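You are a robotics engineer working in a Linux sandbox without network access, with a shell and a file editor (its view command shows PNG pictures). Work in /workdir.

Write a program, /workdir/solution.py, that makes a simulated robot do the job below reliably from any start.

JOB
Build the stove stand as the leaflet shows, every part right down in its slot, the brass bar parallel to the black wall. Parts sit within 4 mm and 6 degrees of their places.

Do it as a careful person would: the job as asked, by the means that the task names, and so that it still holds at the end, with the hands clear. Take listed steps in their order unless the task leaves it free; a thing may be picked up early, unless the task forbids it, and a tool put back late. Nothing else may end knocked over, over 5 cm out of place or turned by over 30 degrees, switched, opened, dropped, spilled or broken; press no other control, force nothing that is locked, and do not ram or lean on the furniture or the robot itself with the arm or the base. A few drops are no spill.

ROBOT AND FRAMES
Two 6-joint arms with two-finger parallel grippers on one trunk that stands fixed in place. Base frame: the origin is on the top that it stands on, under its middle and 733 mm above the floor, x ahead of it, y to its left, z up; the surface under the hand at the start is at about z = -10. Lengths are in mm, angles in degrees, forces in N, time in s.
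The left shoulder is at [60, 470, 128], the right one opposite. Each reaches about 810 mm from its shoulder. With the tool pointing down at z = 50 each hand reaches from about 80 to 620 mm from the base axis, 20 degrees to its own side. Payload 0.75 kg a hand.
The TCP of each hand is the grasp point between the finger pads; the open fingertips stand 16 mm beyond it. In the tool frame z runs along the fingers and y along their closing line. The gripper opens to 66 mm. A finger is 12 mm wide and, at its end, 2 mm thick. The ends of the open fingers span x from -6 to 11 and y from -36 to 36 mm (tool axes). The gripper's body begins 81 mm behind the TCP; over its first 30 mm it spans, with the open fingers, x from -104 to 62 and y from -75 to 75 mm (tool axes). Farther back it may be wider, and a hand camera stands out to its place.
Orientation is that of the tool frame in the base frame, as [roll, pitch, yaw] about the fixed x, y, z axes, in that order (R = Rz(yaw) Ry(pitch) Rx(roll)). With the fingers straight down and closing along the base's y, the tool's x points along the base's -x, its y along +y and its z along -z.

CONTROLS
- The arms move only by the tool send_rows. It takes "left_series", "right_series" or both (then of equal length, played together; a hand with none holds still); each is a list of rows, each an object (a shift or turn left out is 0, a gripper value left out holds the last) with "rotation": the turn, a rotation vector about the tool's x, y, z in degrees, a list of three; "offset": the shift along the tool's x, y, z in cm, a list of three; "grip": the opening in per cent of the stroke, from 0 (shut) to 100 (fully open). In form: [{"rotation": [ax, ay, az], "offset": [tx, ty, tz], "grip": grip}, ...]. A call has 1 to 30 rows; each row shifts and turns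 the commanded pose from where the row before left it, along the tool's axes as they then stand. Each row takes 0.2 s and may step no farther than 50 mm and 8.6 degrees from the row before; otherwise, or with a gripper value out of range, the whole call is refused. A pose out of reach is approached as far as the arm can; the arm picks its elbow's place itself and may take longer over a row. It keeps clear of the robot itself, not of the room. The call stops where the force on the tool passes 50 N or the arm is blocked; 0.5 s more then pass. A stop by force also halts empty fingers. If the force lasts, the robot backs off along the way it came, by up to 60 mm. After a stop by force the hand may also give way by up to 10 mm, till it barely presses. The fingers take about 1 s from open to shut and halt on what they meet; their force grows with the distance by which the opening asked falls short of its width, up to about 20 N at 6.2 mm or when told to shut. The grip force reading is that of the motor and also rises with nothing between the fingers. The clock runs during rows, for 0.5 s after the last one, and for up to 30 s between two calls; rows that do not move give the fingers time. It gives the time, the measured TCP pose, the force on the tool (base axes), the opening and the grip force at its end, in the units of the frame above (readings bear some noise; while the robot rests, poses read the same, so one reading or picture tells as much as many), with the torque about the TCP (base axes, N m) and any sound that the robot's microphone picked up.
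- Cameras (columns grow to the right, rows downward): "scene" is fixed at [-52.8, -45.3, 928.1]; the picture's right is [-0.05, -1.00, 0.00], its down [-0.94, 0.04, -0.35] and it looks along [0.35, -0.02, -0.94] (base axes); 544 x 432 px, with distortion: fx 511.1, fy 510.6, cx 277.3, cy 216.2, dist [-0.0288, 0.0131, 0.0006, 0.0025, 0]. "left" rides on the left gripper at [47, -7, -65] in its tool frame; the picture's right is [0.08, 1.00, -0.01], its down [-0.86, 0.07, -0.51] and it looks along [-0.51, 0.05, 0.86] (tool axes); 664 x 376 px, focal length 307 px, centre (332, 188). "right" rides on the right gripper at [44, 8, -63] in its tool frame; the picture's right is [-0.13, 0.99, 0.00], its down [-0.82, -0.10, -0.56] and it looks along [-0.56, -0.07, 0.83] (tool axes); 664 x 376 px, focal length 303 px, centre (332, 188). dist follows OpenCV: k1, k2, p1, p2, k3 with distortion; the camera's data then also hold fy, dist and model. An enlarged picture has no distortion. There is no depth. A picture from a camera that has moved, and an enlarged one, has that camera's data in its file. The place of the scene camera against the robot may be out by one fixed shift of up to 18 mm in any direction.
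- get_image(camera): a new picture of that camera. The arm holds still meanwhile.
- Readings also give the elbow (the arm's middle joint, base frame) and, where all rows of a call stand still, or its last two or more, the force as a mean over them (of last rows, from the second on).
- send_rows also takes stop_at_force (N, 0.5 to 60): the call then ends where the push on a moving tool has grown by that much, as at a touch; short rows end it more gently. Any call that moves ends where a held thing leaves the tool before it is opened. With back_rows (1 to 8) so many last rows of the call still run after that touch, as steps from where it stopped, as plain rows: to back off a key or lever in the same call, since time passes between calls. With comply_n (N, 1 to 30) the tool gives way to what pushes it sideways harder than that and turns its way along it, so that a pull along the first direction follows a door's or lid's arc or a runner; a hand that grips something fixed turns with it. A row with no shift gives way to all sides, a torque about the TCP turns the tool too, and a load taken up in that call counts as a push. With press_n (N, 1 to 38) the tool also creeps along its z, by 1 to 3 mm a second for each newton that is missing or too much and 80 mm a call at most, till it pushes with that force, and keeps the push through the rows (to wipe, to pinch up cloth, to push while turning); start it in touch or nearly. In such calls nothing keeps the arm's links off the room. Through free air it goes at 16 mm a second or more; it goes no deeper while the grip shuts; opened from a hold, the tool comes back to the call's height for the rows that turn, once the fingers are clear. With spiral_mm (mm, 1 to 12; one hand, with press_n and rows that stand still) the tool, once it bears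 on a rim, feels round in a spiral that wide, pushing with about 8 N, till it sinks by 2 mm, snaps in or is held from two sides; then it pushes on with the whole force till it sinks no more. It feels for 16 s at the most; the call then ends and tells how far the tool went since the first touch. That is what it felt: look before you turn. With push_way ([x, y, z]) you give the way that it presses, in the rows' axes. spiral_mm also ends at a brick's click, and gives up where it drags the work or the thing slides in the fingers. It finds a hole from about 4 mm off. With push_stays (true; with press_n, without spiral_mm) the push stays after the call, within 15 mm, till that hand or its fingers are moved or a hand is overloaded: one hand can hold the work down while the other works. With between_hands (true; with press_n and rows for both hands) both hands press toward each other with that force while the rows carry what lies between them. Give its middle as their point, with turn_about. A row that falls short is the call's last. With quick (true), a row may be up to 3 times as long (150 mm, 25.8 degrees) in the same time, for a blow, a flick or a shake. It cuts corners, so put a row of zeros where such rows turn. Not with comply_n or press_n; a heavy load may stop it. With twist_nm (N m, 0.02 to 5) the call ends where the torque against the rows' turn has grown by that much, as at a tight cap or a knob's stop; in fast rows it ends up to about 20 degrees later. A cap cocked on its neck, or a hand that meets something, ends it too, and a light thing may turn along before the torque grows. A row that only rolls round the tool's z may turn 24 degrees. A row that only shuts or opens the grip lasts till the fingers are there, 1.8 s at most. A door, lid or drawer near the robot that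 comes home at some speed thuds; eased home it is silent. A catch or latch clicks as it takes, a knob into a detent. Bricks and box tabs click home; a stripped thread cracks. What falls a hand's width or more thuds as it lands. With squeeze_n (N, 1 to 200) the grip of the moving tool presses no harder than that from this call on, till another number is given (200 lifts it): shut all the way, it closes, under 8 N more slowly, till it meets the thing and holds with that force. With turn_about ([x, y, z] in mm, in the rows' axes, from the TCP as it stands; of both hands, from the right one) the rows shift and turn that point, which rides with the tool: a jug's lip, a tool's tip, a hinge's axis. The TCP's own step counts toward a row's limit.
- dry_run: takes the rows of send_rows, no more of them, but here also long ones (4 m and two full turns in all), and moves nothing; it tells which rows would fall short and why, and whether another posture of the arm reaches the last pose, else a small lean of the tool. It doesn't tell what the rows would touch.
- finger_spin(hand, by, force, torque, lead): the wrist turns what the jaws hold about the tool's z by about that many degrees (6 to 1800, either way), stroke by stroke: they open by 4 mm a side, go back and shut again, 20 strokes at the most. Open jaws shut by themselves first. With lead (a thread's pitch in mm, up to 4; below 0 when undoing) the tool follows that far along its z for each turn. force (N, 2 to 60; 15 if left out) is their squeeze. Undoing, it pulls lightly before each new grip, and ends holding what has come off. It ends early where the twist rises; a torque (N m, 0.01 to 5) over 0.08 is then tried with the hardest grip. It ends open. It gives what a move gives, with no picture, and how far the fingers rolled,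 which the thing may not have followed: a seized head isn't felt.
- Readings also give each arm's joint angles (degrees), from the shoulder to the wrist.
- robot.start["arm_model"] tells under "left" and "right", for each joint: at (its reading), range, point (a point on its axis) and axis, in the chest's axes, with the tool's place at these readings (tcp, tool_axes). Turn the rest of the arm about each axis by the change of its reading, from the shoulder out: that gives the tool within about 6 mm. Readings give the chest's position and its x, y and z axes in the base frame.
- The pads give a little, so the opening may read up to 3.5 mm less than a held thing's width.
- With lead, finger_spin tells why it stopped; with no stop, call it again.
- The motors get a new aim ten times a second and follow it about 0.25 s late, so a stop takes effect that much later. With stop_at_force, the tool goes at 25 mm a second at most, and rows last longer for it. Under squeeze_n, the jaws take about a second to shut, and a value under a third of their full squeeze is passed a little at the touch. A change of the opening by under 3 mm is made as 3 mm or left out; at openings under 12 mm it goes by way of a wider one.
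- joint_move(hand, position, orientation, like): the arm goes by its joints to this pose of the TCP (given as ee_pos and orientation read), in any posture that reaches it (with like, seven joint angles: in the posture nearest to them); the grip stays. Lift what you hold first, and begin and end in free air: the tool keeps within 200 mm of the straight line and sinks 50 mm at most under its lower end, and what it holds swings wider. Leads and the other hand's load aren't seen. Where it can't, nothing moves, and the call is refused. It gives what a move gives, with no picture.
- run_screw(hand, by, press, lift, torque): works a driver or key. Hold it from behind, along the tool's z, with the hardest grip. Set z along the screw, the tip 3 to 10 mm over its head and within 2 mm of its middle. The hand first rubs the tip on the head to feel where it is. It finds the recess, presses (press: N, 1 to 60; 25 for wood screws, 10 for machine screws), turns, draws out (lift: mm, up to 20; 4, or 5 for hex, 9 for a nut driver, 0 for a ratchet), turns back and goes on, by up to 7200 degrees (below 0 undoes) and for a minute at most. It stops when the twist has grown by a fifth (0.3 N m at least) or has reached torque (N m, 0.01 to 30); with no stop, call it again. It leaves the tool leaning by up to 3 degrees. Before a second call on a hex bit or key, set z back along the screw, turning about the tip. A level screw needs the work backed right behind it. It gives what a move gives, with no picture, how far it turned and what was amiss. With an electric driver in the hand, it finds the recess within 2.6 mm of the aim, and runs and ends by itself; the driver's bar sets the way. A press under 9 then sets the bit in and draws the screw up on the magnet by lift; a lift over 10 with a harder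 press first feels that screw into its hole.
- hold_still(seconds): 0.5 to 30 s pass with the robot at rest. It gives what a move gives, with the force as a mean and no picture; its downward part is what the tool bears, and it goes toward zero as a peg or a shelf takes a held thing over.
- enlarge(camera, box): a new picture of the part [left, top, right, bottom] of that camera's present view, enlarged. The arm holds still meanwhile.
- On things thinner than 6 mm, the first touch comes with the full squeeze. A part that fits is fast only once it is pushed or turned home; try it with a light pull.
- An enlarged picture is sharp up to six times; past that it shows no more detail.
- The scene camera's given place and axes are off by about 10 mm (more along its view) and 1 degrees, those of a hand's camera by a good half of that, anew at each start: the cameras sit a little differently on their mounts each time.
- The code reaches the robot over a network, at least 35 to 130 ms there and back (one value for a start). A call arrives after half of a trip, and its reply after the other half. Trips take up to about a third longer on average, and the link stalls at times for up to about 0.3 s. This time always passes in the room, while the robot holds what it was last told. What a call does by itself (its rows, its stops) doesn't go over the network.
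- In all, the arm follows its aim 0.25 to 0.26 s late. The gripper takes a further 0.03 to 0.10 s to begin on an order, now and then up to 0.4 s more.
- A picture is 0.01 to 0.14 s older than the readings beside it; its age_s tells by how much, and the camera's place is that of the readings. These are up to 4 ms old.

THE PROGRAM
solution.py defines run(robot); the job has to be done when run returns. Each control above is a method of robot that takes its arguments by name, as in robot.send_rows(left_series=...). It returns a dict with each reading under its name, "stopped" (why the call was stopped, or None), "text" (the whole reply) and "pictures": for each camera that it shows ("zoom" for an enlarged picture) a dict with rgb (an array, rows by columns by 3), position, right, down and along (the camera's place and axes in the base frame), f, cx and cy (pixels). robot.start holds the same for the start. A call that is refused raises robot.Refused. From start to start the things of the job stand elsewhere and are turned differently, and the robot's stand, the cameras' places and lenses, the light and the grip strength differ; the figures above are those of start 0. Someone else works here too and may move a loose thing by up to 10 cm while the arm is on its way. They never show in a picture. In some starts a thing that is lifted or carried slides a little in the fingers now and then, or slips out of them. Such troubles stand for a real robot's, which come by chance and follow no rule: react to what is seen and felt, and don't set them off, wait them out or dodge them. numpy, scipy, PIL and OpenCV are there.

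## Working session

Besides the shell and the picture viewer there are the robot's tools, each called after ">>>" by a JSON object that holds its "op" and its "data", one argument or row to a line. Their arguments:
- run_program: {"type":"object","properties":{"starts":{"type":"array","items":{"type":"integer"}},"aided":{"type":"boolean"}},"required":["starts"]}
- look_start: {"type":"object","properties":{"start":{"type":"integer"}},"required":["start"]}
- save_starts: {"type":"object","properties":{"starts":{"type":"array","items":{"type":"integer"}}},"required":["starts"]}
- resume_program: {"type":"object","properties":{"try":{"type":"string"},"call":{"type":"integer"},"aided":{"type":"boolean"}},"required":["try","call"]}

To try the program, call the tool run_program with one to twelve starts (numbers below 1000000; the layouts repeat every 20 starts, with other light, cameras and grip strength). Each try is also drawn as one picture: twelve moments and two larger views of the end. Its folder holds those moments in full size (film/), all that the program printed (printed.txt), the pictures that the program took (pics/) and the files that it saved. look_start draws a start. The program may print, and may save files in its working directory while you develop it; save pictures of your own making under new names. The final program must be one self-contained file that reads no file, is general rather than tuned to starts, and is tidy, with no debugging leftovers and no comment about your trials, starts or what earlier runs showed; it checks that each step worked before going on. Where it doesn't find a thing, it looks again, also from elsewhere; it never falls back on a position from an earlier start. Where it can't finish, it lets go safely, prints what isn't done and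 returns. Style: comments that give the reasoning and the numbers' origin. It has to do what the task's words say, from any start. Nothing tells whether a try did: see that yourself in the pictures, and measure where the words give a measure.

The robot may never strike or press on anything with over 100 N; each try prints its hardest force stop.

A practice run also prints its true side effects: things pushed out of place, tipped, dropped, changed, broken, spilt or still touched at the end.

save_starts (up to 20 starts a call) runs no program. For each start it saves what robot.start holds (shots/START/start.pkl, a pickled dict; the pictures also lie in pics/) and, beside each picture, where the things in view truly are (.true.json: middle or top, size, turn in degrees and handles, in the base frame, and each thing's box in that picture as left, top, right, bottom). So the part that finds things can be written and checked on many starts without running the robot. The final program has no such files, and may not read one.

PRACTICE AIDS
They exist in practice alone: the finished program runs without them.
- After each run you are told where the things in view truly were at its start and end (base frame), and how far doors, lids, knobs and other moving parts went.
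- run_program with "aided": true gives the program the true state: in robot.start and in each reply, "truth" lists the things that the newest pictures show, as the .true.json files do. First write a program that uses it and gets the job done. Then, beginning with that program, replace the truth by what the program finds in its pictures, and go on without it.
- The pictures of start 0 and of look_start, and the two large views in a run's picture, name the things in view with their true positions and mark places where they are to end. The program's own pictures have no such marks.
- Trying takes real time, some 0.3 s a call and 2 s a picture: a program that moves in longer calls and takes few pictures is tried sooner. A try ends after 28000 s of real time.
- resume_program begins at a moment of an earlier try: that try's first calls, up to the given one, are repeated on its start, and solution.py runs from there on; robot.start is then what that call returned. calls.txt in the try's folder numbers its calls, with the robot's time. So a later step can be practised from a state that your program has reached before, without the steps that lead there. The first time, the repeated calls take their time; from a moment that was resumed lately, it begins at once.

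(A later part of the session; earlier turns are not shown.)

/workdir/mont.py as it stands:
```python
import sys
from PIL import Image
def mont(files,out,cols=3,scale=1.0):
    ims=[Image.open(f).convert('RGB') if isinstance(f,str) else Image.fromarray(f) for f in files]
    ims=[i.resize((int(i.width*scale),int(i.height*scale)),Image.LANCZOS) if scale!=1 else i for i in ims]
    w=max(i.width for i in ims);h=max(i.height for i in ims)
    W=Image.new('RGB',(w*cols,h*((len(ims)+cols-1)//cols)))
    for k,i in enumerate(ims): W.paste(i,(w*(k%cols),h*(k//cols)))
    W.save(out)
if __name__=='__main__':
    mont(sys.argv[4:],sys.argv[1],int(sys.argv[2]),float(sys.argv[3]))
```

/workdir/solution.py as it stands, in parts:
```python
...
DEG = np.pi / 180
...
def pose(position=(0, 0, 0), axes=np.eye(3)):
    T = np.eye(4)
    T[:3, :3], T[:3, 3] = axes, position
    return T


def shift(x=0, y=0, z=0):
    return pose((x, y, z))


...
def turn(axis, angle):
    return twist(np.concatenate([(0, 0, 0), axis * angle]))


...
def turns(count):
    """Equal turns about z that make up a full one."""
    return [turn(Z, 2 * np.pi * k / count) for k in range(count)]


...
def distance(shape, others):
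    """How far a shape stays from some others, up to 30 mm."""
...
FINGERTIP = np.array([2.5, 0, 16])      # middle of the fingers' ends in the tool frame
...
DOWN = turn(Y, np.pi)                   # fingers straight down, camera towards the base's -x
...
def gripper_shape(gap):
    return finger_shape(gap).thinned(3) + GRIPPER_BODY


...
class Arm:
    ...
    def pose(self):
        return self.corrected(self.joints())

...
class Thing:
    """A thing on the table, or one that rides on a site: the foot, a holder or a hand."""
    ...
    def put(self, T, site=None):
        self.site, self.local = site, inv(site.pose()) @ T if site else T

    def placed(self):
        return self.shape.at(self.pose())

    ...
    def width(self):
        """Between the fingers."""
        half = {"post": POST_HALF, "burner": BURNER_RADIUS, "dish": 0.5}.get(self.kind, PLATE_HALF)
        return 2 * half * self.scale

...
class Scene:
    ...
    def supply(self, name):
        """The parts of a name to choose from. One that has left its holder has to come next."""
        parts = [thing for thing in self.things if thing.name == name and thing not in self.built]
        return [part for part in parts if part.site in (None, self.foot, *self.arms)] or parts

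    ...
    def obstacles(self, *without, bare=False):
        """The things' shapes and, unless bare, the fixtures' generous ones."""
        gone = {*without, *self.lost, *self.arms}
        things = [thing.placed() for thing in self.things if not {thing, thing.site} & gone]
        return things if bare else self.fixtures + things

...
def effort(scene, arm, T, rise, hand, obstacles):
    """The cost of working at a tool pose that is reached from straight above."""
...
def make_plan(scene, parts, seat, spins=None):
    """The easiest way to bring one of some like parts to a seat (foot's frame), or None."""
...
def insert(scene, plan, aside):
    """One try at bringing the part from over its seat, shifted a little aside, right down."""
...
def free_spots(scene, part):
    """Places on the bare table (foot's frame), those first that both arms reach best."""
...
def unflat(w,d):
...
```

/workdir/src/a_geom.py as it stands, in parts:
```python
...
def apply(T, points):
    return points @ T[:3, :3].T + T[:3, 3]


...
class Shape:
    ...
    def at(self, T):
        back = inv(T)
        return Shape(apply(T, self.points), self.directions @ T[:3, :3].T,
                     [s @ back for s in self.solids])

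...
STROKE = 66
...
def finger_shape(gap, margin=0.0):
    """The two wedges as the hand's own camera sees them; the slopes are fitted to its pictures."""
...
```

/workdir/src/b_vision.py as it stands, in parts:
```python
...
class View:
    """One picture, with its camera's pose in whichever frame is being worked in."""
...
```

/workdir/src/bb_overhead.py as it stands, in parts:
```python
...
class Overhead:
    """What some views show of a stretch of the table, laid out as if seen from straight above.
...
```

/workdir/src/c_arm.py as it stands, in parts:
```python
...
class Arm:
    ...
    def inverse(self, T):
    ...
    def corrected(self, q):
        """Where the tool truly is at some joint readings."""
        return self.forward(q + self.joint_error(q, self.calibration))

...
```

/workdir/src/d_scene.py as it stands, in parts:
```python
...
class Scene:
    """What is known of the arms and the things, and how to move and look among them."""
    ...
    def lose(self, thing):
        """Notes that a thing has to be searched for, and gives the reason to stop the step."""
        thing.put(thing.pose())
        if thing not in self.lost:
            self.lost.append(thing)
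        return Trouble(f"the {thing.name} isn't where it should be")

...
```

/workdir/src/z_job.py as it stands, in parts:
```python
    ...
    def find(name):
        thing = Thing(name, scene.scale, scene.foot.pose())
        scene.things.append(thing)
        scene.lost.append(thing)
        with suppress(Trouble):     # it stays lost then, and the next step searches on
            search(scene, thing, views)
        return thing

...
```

>>> {"op": "run_program", "data": {
  "starts": [74,75,62,64,65,66]
}}

```text
start 74: the program ran to its end; ended at 432 s after 234 calls; force stops 0; side effects: none; picture: runs/024_start74/film.png
truly, at the start (base frame, mm): cast foot middle [216.0, -110.0, 8.0], turned 34.0 degrees; priming dish middle [372.0, -136.0, 4.0], turned 53.0 degrees; purple burner middle [444.0, -51.0, 14.0], turned -9.0 degrees; grooved post middle [283.0, 196.0, 49.0], turned -12.0 degrees; grooved post middle [271.0, 147.0, 49.0], turned 77.0 degrees; grooved post middle [260.0, 98.0, 49.0], turned 75.0 degrees; grooved post middle [248.0, 49.0, 49.0], turned 74.0 degrees; vented wall middle [235.0, -540.0, 37.0], turned 169.0 degrees; vented wall middle [242.0, -502.0, 37.0], turned 169.0 degrees; vented wall middle [249.0, -465.0, 37.0], turned 169.0 degrees; port wall middle [256.0, -427.0, 37.0], turned 169.0 degrees; brass cross bar middle [271.0, -352.0, 19.0], turned 169.0 degrees; steel cross bar middle [263.0, -390.0, 19.0], turned 169.0 degrees; plate holder middle [253.0, -446.0, 6.0], turned -101.0 degrees; post holder middle [266.0, 123.0, 7.0], turned -103.0 degrees
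truly, at the end (base frame, mm): cast foot middle [157.0, -32.0, 8.0], turned 42.0 degrees; priming dish middle [158.0, -33.0, 22.0], turned 63.0 degrees; purple burner middle [159.0, -33.0, 34.0], turned 2.0 degrees; grooved post middle [282.0, 193.0, 49.0], turned -12.0 degrees; grooved post middle [271.0, 144.0, 49.0], turned 76.0 degrees; grooved post middle [259.0, 95.0, 49.0], turned 75.0 degrees; grooved post middle [228.0, -192.0, 5.0], turned 170.0 degrees; vented wall middle [235.0, -540.0, 37.0], turned 169.0 degrees; vented wall middle [242.0, -502.0, 37.0], turned 169.0 degrees; vented wall middle [249.0, -465.0, 37.0], turned 169.0 degrees; port wall middle [256.0, -427.0, 37.0], turned 169.0 degrees; brass cross bar middle [271.0, -352.0, 19.0], turned 169.0 degrees; steel cross bar middle [263.0, -390.0, 19.0], turned 169.0 degrees; plate holder middle [253.0, -446.0, 6.0], turned -101.0 degrees
Not done: no hand gets at the post.
Parts still to be fitted: post, post, post, post, red wall, red wall, red wall, black wall, brass bar, steel bar

start 75: the program ran to its end; ended at 642 s after 367 calls; force stops 0; side effects: none; picture: runs/024_start75/film.png
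truly, at the start (base frame, mm): cast foot middle [270.0, 73.0, 12.0], turned 98.0 degrees; priming dish middle [503.0, -16.0, 8.0], turned -6.0 degrees; purple burner middle [205.0, 347.0, 18.0], turned -174.0 degrees; grooved post middle [476.0, 346.0, 52.0], turned -172.0 degrees; grooved post middle [485.0, 297.0, 52.0], turned 100.0 degrees; grooved post middle [493.0, 248.0, 52.0], turned 100.0 degrees; grooved post middle [502.0, 200.0, 52.0], turned 100.0 degrees; vented wall middle [548.0, -392.0, 40.0], turned -151.0 degrees; vented wall middle [530.0, -360.0, 40.0], turned -151.0 degrees; vented wall middle [512.0, -327.0, 40.0], turned -151.0 degrees; port wall middle [493.0, -294.0, 40.0], turned -151.0 degrees; brass cross bar middle [457.0, -229.0, 23.0], turned -151.0 degrees; steel cross bar middle [475.0, -261.0, 23.0], turned -151.0 degrees; post holder middle [489.0, 273.0, 11.0], turned -80.0 degrees; plate holder middle [503.0, -311.0, 10.0], turned -61.0 degrees; leaflet middle [706.0, 84.0, 129.0], turned -101.0 degrees
truly, at the end (base frame, mm): cast foot middle [236.0, 6.0, 12.0], turned 111.0 degrees; priming dish middle [236.0, 7.0, 26.0], turned 33.0 degrees; purple burner middle [237.0, 8.0, 37.0], turned -180.0 degrees; grooved post middle [302.0, -24.0, 51.0], turned -69.0 degrees; grooved post middle [206.0, -60.0, 51.0], turned -70.0 degrees; grooved post middle [492.0, 249.0, 52.0], turned 100.0 degrees; grooved post middle [508.0, 201.0, 52.0], turned 100.0 degrees; vented wall middle [548.0, -392.0, 40.0], turned -151.0 degrees; vented wall middle [530.0, -360.0, 40.0], turned -151.0 degrees; vented wall middle [512.0, -327.0, 40.0], turned -151.0 degrees; port wall middle [493.0, -294.0, 40.0], turned -151.0 degrees; brass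 cross bar middle [457.0, -229.0, 23.0], turned -151.0 degrees; steel cross bar middle [475.0, -261.0, 23.0], turned -151.0 degrees; plate holder middle [503.0, -311.0, 10.0], turned -61.0 degrees
test ok

start 62: the program ran to its end; ended at 592 s after 317 calls; force stops 0; side effects: none; picture: runs/024_start62/film.png
truly, at the start (base frame, mm): cast foot middle [270.0, 16.0, 8.0], turned 4.0 degrees; priming dish middle [509.0, 213.0, 4.0], turned -127.0 degrees; purple burner middle [225.0, 238.0, 15.0], turned 58.0 degrees; grooved post middle [392.0, 328.0, 50.0], turned -11.0 degrees; grooved post middle [376.0, 280.0, 50.0], turned 72.0 degrees; grooved post middle [360.0, 231.0, 50.0], turned 72.0 degrees; grooved post middle [345.0, 182.0, 50.0], turned 72.0 degrees; vented wall middle [266.0, -334.0, 38.0], turned -167.0 degrees; vented wall middle [258.0, -297.0, 38.0], turned -167.0 degrees; vented wall middle [249.0, -259.0, 38.0], turned -167.0 degrees; port wall middle [241.0, -223.0, 38.0], turned -167.0 degrees; brass cross bar middle [223.0, -145.0, 20.0], turned -167.0 degrees; steel cross bar middle [231.0, -183.0, 20.0], turned -167.0 degrees; post holder middle [368.0, 255.0, 7.0], turned -108.0 degrees; plate holder middle [245.0, -240.0, 6.0], turned -77.0 degrees; leaflet middle [575.0, -70.0, 128.0], turned -103.0 degrees
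truly, at the end (base frame, mm): cast foot middle [257.0, -17.0, 8.0], turned 4.0 degrees; priming dish middle [257.0, -17.0, 23.0], turned -156.0 degrees; purple burner middle [258.0, -18.0, 35.0], turned 92.0 degrees; grooved post middle [313.0, -66.0, 49.0], turned -176.0 degrees; grooved post middle [208.0, -74.0, 49.0], turned 5.0 degrees; grooved post middle [359.0, 231.0, 50.0], turned 73.0 degrees; grooved post middle [344.0, 182.0, 50.0], turned 73.0 degrees; vented wall middle [266.0, -334.0, 38.0], turned -167.0 degrees; vented wall middle [258.0, -297.0, 38.0], turned -167.0 degrees; vented wall middle [249.0, -259.0, 38.0], turned -167.0 degrees; port wall middle [241.0, -223.0, 38.0], turned -167.0 degrees; brass cross bar middle [223.0, -145.0, 20.0], turned -167.0 degrees; steel cross bar middle [231.0, -183.0, 20.0], turned -167.0 degrees; plate holder middle [245.0, -240.0, 6.0], turned -77.0 degrees; post holder middle [367.0, 256.0, 7.0], turned -107.0 degrees; leaflet middle [575.0, -70.0, 128.0], turned -103.0 degrees
test ok

start 64: the program ran to its end; ended at 323 s after 180 calls; force stops 0; side effects: ss post0 was dropped, not set down; picture: runs/024_start64/film.png
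truly, at the start (base frame, mm): cast foot middle [233.0, 3.0, 3.0], turned -176.0 degrees; priming dish middle [430.0, 11.0, -1.0], turned -2.0 degrees; purple burner middle [227.0, 182.0, 8.0], turned -29.0 degrees; grooved post middle [328.0, 344.0, 41.0], turned 101.0 degrees; grooved post middle [337.0, 298.0, 41.0], turned 101.0 degrees; grooved post middle [346.0, 252.0, 41.0], turned -169.0 degrees; grooved post middle [354.0, 206.0, 41.0], turned 101.0 degrees; vented wall middle [246.0, -305.0, 30.0], turned 148.0 degrees; vented wall middle [264.0, -274.0, 30.0], turned 148.0 degrees; vented wall middle [283.0, -244.0, 30.0], turned -31.0 degrees; port wall middle [301.0, -215.0, 30.0], turned 148.0 degrees; brass cross bar middle [340.0, -153.0, 13.0], turned 148.0 degrees; steel cross bar middle [321.0, -183.0, 13.0], turned 148.0 degrees; plate holder middle [293.0, -229.0, 1.0], turned -122.0 degrees; leaflet middle [579.0, -78.0, 124.0], turned -100.0 degrees; post holder middle [341.0, 275.0, 2.0], turned -79.0 degrees
truly, at the end (base frame, mm): cast foot middle [233.0, 3.0, 3.0], turned -176.0 degrees; priming dish middle [233.0, 3.0, 16.0], turned 84.0 degrees; purple burner middle [233.0, 4.0, 27.0], turned -24.0 degrees; grooved post middle [351.0, 52.0, 35.0], turned 35.0 degrees; grooved post middle [336.0, 299.0, 41.0], turned 101.0 degrees; grooved post middle [345.0, 253.0, 41.0], turned -169.0 degrees; grooved post middle [354.0, 207.0, 41.0], turned 101.0 degrees; vented wall middle [246.0, -305.0, 30.0], turned 148.0 degrees; vented wall middle [264.0, -274.0, 30.0], turned 148.0 degrees; vented wall middle [283.0, -244.0, 30.0], turned -31.0 degrees; port wall middle [301.0, -215.0, 30.0], turned 148.0 degrees; brass cross bar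 middle [340.0, -153.0, 13.0], turned 148.0 degrees; steel cross bar middle [321.0, -183.0, 13.0], turned 148.0 degrees; post holder middle [341.0, 276.0, 2.0], turned -79.0 degrees; plate holder middle [293.0, -229.0, 1.0], turned -122.0 degrees
Not done: no hand gets at the post.
Parts still to be fitted: post, post, post, post, red wall, red wall, red wall, black wall, brass bar, steel bar

start 65: the program ran to its end; ended at 378 s after 202 calls; force stops 0; side effects: none; picture: runs/024_start65/film.png
truly, at the start (base frame, mm): cast foot middle [185.0, 61.0, 8.0], turned -69.0 degrees; priming dish middle [164.0, 254.0, 4.0], turned 169.0 degrees; purple burner middle [355.0, 39.0, 13.0], turned -81.0 degrees; grooved post middle [377.0, 327.0, 47.0], turned 77.0 degrees; grooved post middle [366.0, 280.0, 47.0], turned 77.0 degrees; grooved post middle [355.0, 233.0, 47.0], turned 77.0 degrees; grooved post middle [344.0, 186.0, 47.0], turned 161.0 degrees; vented wall middle [267.0, -311.0, 36.0], turned 166.0 degrees; vented wall middle [276.0, -276.0, 36.0], turned 166.0 degrees; vented wall middle [285.0, -240.0, 36.0], turned 166.0 degrees; port wall middle [294.0, -205.0, 36.0], turned 166.0 degrees; brass cross bar middle [312.0, -134.0, 18.0], turned 166.0 degrees; steel cross bar middle [303.0, -169.0, 18.0], turned 166.0 degrees; plate holder middle [289.0, -222.0, 6.0], turned -104.0 degrees; post holder middle [360.0, 257.0, 7.0], turned -103.0 degrees; leaflet middle [586.0, 136.0, 125.0], turned -93.0 degrees
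truly, at the end (base frame, mm): cast foot middle [173.0, 29.0, 8.0], turned -64.0 degrees; priming dish middle [173.0, 29.0, 21.0], turned 170.0 degrees; purple burner middle [173.0, 29.0, 33.0], turned -85.0 degrees; grooved post middle [323.0, 69.0, 5.0], turned -174.0 degrees; grooved post middle [365.0, 281.0, 47.0], turned 77.0 degrees; grooved post middle [354.0, 233.0, 47.0], turned 77.0 degrees; grooved post middle [344.0, 186.0, 47.0], turned 162.0 degrees; vented wall middle [267.0, -311.0, 36.0], turned 166.0 degrees; vented wall middle [276.0, -276.0, 36.0], turned 166.0 degrees; vented wall middle [285.0, -240.0, 36.0], turned 166.0 degrees; port wall middle [294.0, -205.0, 36.0], turned 166.0 degrees; brass cross bar middle [312.0, -134.0, 18.0], turned 166.0 degrees; steel cross bar middle [303.0, -169.0, 18.0], turned 166.0 degrees; post holder middle [360.0, 257.0, 7.0], turned -103.0 degrees; plate holder middle [289.0, -222.0, 6.0], turned -104.0 degrees
Not done: no hand gets at the post.
Parts still to be fitted: post, post, post, post, red wall, red wall, red wall, black wall, brass bar, steel bar

start 66: the program ran to its end; ended at 330 s after 180 calls; force stops 0; side effects: none; picture: runs/024_start66/film.png
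truly, at the start (base frame, mm): cast foot middle [276.0, 18.0, 5.0], turned 22.0 degrees; priming dish middle [388.0, 102.0, 1.0], turned 10.0 degrees; purple burner middle [150.0, 275.0, 11.0], turned -116.0 degrees; grooved post middle [348.0, 326.0, 46.0], turned 104.0 degrees; grooved post middle [360.0, 277.0, 46.0], turned 104.0 degrees; grooved post middle [373.0, 228.0, 46.0], turned 104.0 degrees; grooved post middle [385.0, 178.0, 46.0], turned -161.0 degrees; vented wall middle [414.0, -363.0, 34.0], turned -143.0 degrees; vented wall middle [391.0, -331.0, 34.0], turned -143.0 degrees; vented wall middle [368.0, -300.0, 34.0], turned -143.0 degrees; port wall middle [345.0, -269.0, 34.0], turned -143.0 degrees; brass cross bar middle [299.0, -207.0, 16.0], turned -143.0 degrees; steel cross bar middle [322.0, -238.0, 16.0], turned -143.0 degrees; plate holder middle [356.0, -285.0, 3.0], turned -53.0 degrees; post holder middle [366.0, 252.0, 4.0], turned -76.0 degrees; leaflet middle [699.0, -8.0, 140.0], turned -77.0 degrees
truly, at the end (base frame, mm): cast foot middle [276.0, 18.0, 5.0], turned 22.0 degrees; priming dish middle [275.0, 18.0, 19.0], turned 66.0 degrees; purple burner middle [275.0, 19.0, 31.0], turned -124.0 degrees; grooved post middle [347.0, 328.0, 46.0], turned 104.0 degrees; grooved post middle [359.0, 279.0, 46.0], turned 104.0 degrees; grooved post middle [371.0, 230.0, 46.0], turned 104.0 degrees; grooved post middle [334.0, 116.0, 2.0], turned -136.0 degrees; vented wall middle [414.0, -363.0, 34.0], turned -143.0 degrees; vented wall middle [391.0, -331.0, 34.0], turned -143.0 degrees; vented wall middle [368.0, -300.0, 34.0], turned -143.0 degrees; port wall middle [345.0, -269.0, 34.0], turned -143.0 degrees; brass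 cross bar middle [299.0, -207.0, 16.0], turned -143.0 degrees; steel cross bar middle [322.0, -238.0, 16.0], turned -143.0 degrees; plate holder middle [356.0, -285.0, 3.0], turned -53.0 degrees; post holder middle [365.0, 254.0, 4.0], turned -76.0 degrees
Not done: no hand gets at the post.
Parts still to be fitted: post, post, post, post, red wall, red wall, red wall, black wall, brass bar, steel bar
```

```bash
cd /workdir && for s in 74 64 65 66 62 75; do echo == $s; awk '/TESTDROP/{p=1} p' runs/024_start$s/log.txt | grep -vE "route|align|watch|foot|holder" | awk '/TESTDROP/{n=0} n++<14' | grep -vE "^\[[0-9]+\] seated" | uniq | cut -c1-125 | head -24; done
```

```text
== 74
[189] TESTDROP post 0.75 [170.19 -56.47 119.4 ]
[190] TROUBLE test drop
[201] candidate post 0.72 [ 161.68 -154.66   29.46] [0.74 0.67 0.  ] 42.0
[203]     post [ -3.4   -2.19 -11.28   1.46  -2.04  19.36] sup 0.51 204
[205]     post [16.01 -2.14 19.3   0.61  0.12 23.86] sup 0.51 134
[207]     post [ 12.46  -0.07   3.31  -3.73  -5.23 -45.66] sup 0.63 256
[207] candidate post 0.7 [ 152.36 -158.11   29.46] [-0.67  0.74  0.  ] 132.0
[209]     post [  4.68   1.4   14.58   1.16   6.84 -12.55] sup 0.62 219
[211]     post [-6.25  1.36 -8.18 -1.73 17.32  7.13] sup 0.73 301
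[211] TROUBLE no hand gets at the post
[215] TROUBLE no hand gets at the post
== 64
[142] TESTDROP post 0.76 [352.82  52.6  133.6 ]
[143] REPLY 260.2 None ['heard: thud']
[143] TROUBLE test drop
[154] candidate post 0.79 [476.31 -71.59   1.67] [0.1  0.99 0.  ] 84.0
[156]     post [ -6.8   18.52  17.78  -2.83   4.58 -25.24] sup 0.59 187
[158]     post [ 7.01  1.75  0.63  0.76  6.08 -5.45] sup 0.68 275
[158] TROUBLE no hand gets at the post
[162] TROUBLE no hand gets at the post
[166] TROUBLE no hand gets at the post
[170] TROUBLE no hand gets at the post
== 65
[166] TESTDROP post 0.84 [222.18  17.98 130.91]
[167] REPLY 307.4 None ['heard: thud, thud']
[167] TROUBLE test drop
[178] candidate post 0.83 [320.99  23.44   6.41] [-0.1   0.99  0.  ] 96.0
[180]     post [-4.55  4.04 -5.83 -0.73 -1.03 -6.86] sup 0.81 325
[180] TROUBLE no hand gets at the post
[184] TROUBLE no hand gets at the post
[188] TROUBLE no hand gets at the post
[192] TROUBLE no hand gets at the post
== 66
[143] TESTDROP post 0.75 [361.78  41.65 123.97]
[144] REPLY 258.8 None ['heard: thud']
[144] TROUBLE test drop
[156] candidate post 0.8 [371.04  83.16   3.18] [-0.67  0.74  0.  ] 132.0
[158]     post [ 0.29 -6.26  2.66  2.3   2.92 -3.98] sup 0.99 361
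[158] TROUBLE no hand gets at the post
[162] TROUBLE no hand gets at the post
[166] TROUBLE no hand gets at the post
[170] TROUBLE no hand gets at the post
== 62
[162] TESTDROP post 0.59 [405.04  93.73 114.15]
[163] REPLY 288.3 None ['heard: thud, thud']
[163] TROUBLE test drop
[174] candidate post 0.84 [450.79 -57.45  30.34] [0.21 0.98 0.  ] 78.0
[176]     post [  2.85 -21.03  11.83  -2.09 -11.24 -24.7 ] sup 0.57 230
[178]     post [  6.23 -30.36   8.65   6.86  -0.2   34.38] sup 0.57 228
[181]     post [-30.03 -18.35   0.76   6.85  -8.42  20.57] sup 0.44 162
[181] candidate post 0.84 [439.95  91.86   5.9 ] [0.5  0.87 0.  ] 60.0
[184]     post [ 0.64 -6.16  5.86  4.02  4.59  0.97] sup 0.91 362
[184] PLAN post left 1.04 50.0
[184] PLAN post left 0.56 50.0
[184] PLAN post left 0.62 -57.0
[184] PLAN post left 0.92 57.0
[253] TESTDROP post 0.48 [354.2   87.68 123.96]
[254] REPLY 471.1 None ['heard: thud']
[254] TROUBLE test drop
[266] candidate post 0.85 [399.67   3.26   5.9 ] [-0.41  0.91  0.  ] 114.0
[268]     post [ 1.34  2.67 -4.41  1.26 -0.31 -7.66] sup 0.91 362
[268] PLAN post right 1.19 50.0
[268] PLAN post right 1.74 -64.0
[268] PLAN post right 1.17 50.0
[268] PLAN post right 1.34 50.0
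[268] PLAN post right 1.67 50.0
[268] PLAN post right 2.53 -64.0
== 75
[168] TESTDROP post 0.48 [453.06 175.14 129.83]
[169] REPLY 302.6 None ['heard: thud']
[169] TROUBLE test drop
[180] candidate post 0.82 [395.81 190.36  10.2 ] [-0.21  0.98  0.  ] 102.0
[182]     post [-1.3  -0.64  3.78 -1.07  0.67 -0.94] sup 0.91 363
[182] PLAN post left 0.94 50.0
[182] PLAN post left 0.49 -57.0
[182] PLAN post left 0.52 50.0
[182] PLAN post left 0.5 50.0
[182] PLAN post left 0.48 -57.0
[182] PLAN post left 0.47 50.0
[182] ASIDE post [170.   120.     1.38]
[186]     post [-1.17 -0.38 -1.37 -0.17 -0.43  1.  ] sup 0.9 207
[240] TESTDROP post 0.34 [449.74 151.37 120.37]
[241] REPLY 427.6 None ['heard: thud']
[241] TROUBLE test drop
[253] candidate post 0.85 [422.34 134.47  10.2 ] [-0.81  0.59  0.  ] 144.0
[255]     post [-2.63  0.17  2.01 -0.64  4.67  0.71] sup 0.94 380
[255] PLAN post left 3.61 57.0
[255] PLAN post left 1.99 -64.0
[255] PLAN post left 2.21 57.0
[255] PLAN post left 1.73 -64.0
[255] PLAN post left 2.11 57.0
[255] PLAN post left 2.03 57.0
```

```bash
cd /workdir && python3 mont.py pics/m.png 2 1 runs/024_start74/ov/0211_post0.jpg runs/024_start64/ov/0158_post0.jpg runs/024_start65/ov/0180_post0.jpg runs/024_start66/ov/0158_post0.jpg; for s in 62 75; do grep -E "ASIDE|stood| at \[|shut|grip|TROUBLE" runs/024_start$s/log.txt | awk '/ASIDE/{n=1} n&&n++<7' | cut -c1-120; done
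```

```text
[184] ASIDE post [210.   120.    -3.26]
[192] at [-0.35 -0.68 -0.96 -0.01  0.24 -0.04]
[193] shut [ 0.8  -0.18  0.11 -0.19  0.23  0.11] 17.9 18.33
[197] grip post [-1.06  0.01  0.19 -0.51 -0.3   0.18] [0.94, 0.94, 0.93, 0.94, 0.63]
[200] stood [ 0.45 -0.36 -1.17  0.21 -0.28 -0.07] [-0.9  0.1  2. ]
[212] at [ 0.02 -0.09 -0.95  0.09  0.21 -0.09]
[268] ASIDE post [410.     0.    -3.26]
[275] at [ 0.55  1.37 -1.01 -0.19  0.42 -0.41]
[276] shut [ 1.24  1.42 -0.67 -0.25  0.4  -0.26] 17.9 18.33
[281] grip post [-2.05  0.05  1.85  0.56 -0.4   0.52] [0.94, 0.94, 0.95, 0.94, 0.72]
[284] stood [ 0.45  1.36 -0.85  0.08 -0.25  0.07] [1.1 0.2 1.4]
[296] at [ 0.03  0.98 -0.26 -0.15 -0.   -0.25]
[182] ASIDE post [170.   120.     1.38]
[189] at [ 0.23 -0.06 -0.35 -0.16  0.02 -0.25]
[190] shut [ 0.33  0.26 -0.3  -0.25  0.12 -0.25] 17.0 17.63
[194] grip post [-1.22  0.06  1.13  0.33 -0.52  0.22] [0.92, 0.92, 0.92, 0.91, 0.71]
[197] stood [ 0.69 -0.02 -1.35  0.23 -0.2  -0.1 ] [1.  0.  2.3]
[208] at [ 1.9  -1.17  0.18  0.36 -0.03 -0.18]
[255] ASIDE post [170.   120.     1.38]
[262] at [-0.42 -0.29  1.29 -0.21 -0.03  0.14]
[263] shut [-0.21 -0.75  1.81 -0.07  0.09 -0.12] 17.1 17.63
[267] grip post [ 0.89  0.22 -2.55  0.15 -1.04 -0.35] [0.93, 0.94, 0.94, 0.89, 0.91]
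[270] stood [-0.94 -0.23  0.8   0.03  0.07 -0.09] [1.5 1.  2.7]
[282] at [ 2.1  -1.45 -0.05  0.42  0.07 -0.17]
[327] ASIDE post [370.    -0.     1.38]
[329] grip post [-5.04 -0.04 -0.33 -0.07 10.14  0.28] [1.0, 1.0, 1.0, 0.88, 0.74]
[332] stood [ 0.15  0.13  0.41 -0.17 -0.06  0.38] [-0.1 -0.5  1. ]
[336] TROUBLE the post doesn't go in
[347] at [ 0.9  -0.34 -0.41 -0.21 -0.15  0.1 ]
[348] shut [ 1.55 -0.94  1.52 -0.12  0.15  0.  ] 17.2 17.63
```

View /workdir/pics/m.png

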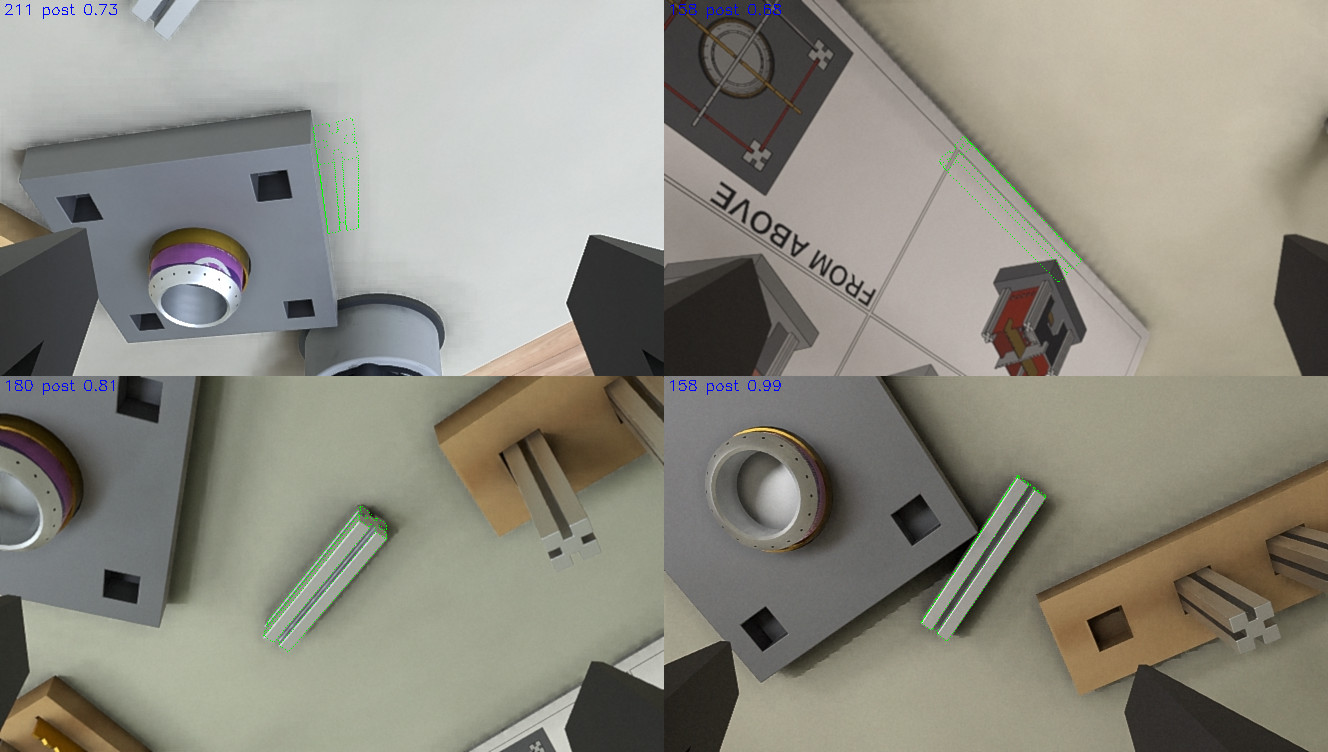

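```bash
cd /workdir && cat > dev/off.py <<'E'
import sys,glob,pickle,os,time,types
sys.path.insert(0,'/workdir');os.chdir('/tmp')
import solution as S
from solution import *
S.note=lambda *a:None;S.show=lambda *a:None
def load(path):
    w=types.SimpleNamespace(start=dict(pickle.load(open(os.path.dirname(path)+'/start.pkl','rb'))),Refused=Exception)
    return unflat(w,pickle.load(open(path,'rb')))
def cks(d): return sorted(glob.glob(d+'/ck*.pkl'),key=lambda p:int(p.split('ck')[-1][:-4]))
E
cat > dev/mc1.py <<'E'
from off import *
rnd=np.random.default_rng(1)
def grips(depths,pitches):
    def g(self):
        for d,size in product(depths,pitches):
            for pitch in {size,-size}:
                yield (max(0,abs(pitch-3)-50)/25)**2+abs(d-30)/20, shift(0,0,self.height-d)@turn(Y,pitch*DEG)@DOWN@pose(3*Z-FINGERTIP)
    return g
res=[]
for d in sorted(glob.glob('/workdir/runs/023_start*'))[int(sys.argv[1])::2]:
    C=[c for c in cks(d) if 3<=len(pickle.load(open(c,'rb'))['built'])<=5]
    for k in range(8 if C else 0):
        sc=load(C[k%len(C)]);part=sc.supply('post')[0];a,b=part.pose()[:2,3],sc.foot.pose()[:2,3]
        lying=shift(z=part.width()/2)@turn(Y,90*DEG)@shift(z=-part.height/2)
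        while 1:
            p=a+(b-a)*rnd.uniform(.1,.9)+rnd.normal(size=2)*60
            part.put(shift(*p,sc.table)@turn(Z,rnd.uniform(0,7))@lying)
            dist=distance(part.placed(),sc.obstacles(part))
            if dist>0: break
        row=[]
        for depths,pitches,need in(((30,),range(50,80,7),1),((30,18,44),range(50,80,7),1),((30,18,44),(74,82,90),0)):
            Thing.grips=grips(depths,pitches);t=time.time()
            hand=gripper_shape(part.width()+12);ob=sc.obstacles(part)
            ok=[(arm.side,round(np.arcsin(g[2,0])/DEG)) for (c,g),arm in product(part.grips(),sc.arms) if min(effort(sc,arm,part.pose()@R@g,52,hand,ob) for R in part.turns+part.flips)<99]
            if ok and need: ok=next(filter(None,(make_plan(sc,[part],s,turns(12)) for s in islice(free_spots(sc,part),0,40,4))),None)
            row.append(bool(ok))
        res.append(row+[dist<8])
print(len(res),np.mean(res,0))
E
cd dev; (timeout 550 python3 mc1.py 0 & timeout 550 python3 mc1.py 1; wait)
```

```text
40 [0.93 0.93 0.97 0.2 ]
40 [0.88 0.88 0.97 0.38]
```

```bash
cd /workdir && cat >> dev/off.py <<'E'
import json
def views_of(sc,d,calls):
    """views for enlarge calls (numbers as in calls.txt)"""
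    en=[int(l.split()[0]) for l in open(d+'/calls.txt') if 'enlarge' in l]
    fs=sorted(glob.glob(d+'/pics/*_zoom.png'),key=lambda p:int(os.path.basename(p).split('_')[0]))
    raw=Scene(types.SimpleNamespace(start=pickle.load(open(d+'/start.pkl','rb'))));out=[]
    for c,f in zip(en,fs):
        if c in calls:
            j=json.load(open(f[:-3]+'json'));j=j.get('camera',j) if isinstance(j.get('camera'),dict) else j
            cam=pose(j['position'],Rotation.from_matrix(np.c_[j['right'],j['down'],j['along']]).as_matrix())
            k=int(np.argmin([abs(j['f']-a.lens.f) for a in raw.arms]));arm=sc.arms[k]
            T=arm.corrected(arm.inverse(cam@inv(raw.arms[k].mount)))
            j['rgb']=cv2.imread(f)[...,::-1]
            out.append(View(j,T@arm.mount,finger_shape(STROKE,.6).at(inv(arm.mount)).solids))
    return out
E
cat > dev/t31.py <<'E'
from off import *
ims=[]
for s,calls,true in((74,range(191,202),(228,-192)),(64,range(144,155),(351,52)),(65,range(168,179),(323,69)),(66,range(145,157),(334,116)),(62,range(164,175),(463,132))):
    d=f'/workdir/runs/024_start{s}';sc=load(cks(d)[2]);vs=views_of(sc,d,calls)
    if s==74: sc.foot.put(shift(157,-32,sc.table)@turn(Z,42*DEG))
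    part=sc.supply('post')[0];sc.lose(part)
    cover=[p for sh in sc.obstacles() for p in sh.solids]
    ov=Overhead(vs,true,(260,260),cover)
    lying=shift(z=part.width()/2)@turn(Y,90*DEG)@shift(z=-part.height/2)
    print(s,len(vs),true)
    for name,R in(('lying',[shift(z=sc.table+z)@R@lying for R in turns(60)[:30] for z in(0,12,24)]),('stand',[shift(z=sc.table+z)@R for R in turns(24)[:6] for z in(0,24)])):
        print('  ',name,[(round(float(c),2),(apply(T,part.height/2*Z)).round().astype(int).tolist()) for c,T in ov.find(part.shape,R,count=5)])
    ims+=[v.rgb for v in vs] if s in(74,64) else []
    if s in(65,66):
        part.put(shift(*true,sc.table)@turn(Z,(96 if s==65 else 134)*DEG)@lying)
        print('   plan',bool(next(filter(None,(make_plan(sc,[part],sp,turns(12)) for sp in islice(free_spots(sc,part),0,40,4))),None)))
cv2.imwrite('/workdir/pics/m.png',np.vstack([np.hstack(ims[:2]),np.hstack(ims[2:4])])[...,::-1])
E
cd dev; python3 t31.py
```

```text
74 2 (228, -192)
   lying [(0.37, [115, -116, 17]), (0.35, [196, -119, 17]), (0.3, [469, -197, 29]), (0.28, [127, 28, 17]), (0.28, [274, 7, 17])]
   stand [(0.22, [136, -134, 67]), (0.2, [277, -137, 67]), (0.19, [100, -98, 67]), (0.19, [55, -59, 43]), (0.19, [202, -107, 43])]
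64 2 (351, 52)
   lying [(0.39, [487, 17, 2]), (0.39, [481, -19, 2]), (0.38, [457, -106, 2]), (0.36, [484, 83, 14]), (0.36, [256, -121, 14])]
   stand [(0.3, [343, 50, 37]), (0.25, [487, -61, 61]), (0.25, [337, 197, 61]), (0.25, [325, -100, 61]), (0.25, [478, -97, 61])]
65 2 (323, 69)
   lying [(0.45, [315, 67, 6]), (0.39, [147, 106, 30]), (0.35, [294, -161, 30]), (0.34, [222, -143, 6]), (0.34, [492, -50, 30])]
   stand [(0.34, [306, 109, 67]), (0.27, [456, 79, 67]), (0.27, [75, 64, 67]), (0.23, [534, -8, 43]), (0.23, [180, 31, 67])]
   plan True
66 2 (334, 116)
   lying [(0.39, [332, 117, 15]), (0.38, [563, 21, 27]), (0.38, [572, -18, 27]), (0.35, [356, 33, 27]), (0.35, [272, 96, 15])]
   stand [(0.27, [368, 90, 65]), (0.26, [371, 144, 65]), (0.25, [335, -6, 65]), (0.24, [302, 75, 65]), (0.23, [563, 66, 65])]
   plan True
62 2 (463, 132)
   lying [(0.43, [461, -5, 30]), (0.43, [464, 136, 6]), (0.4, [482, 55, 18]), (0.35, [377, 199, 30]), (0.35, [272, 70, 18])]
   stand [(0.27, [332, 178, 68]), (0.26, [353, 220, 68]), (0.23, [479, 61, 68]), (0.23, [359, 265, 68]), (0.23, [479, -50, 68])]
```

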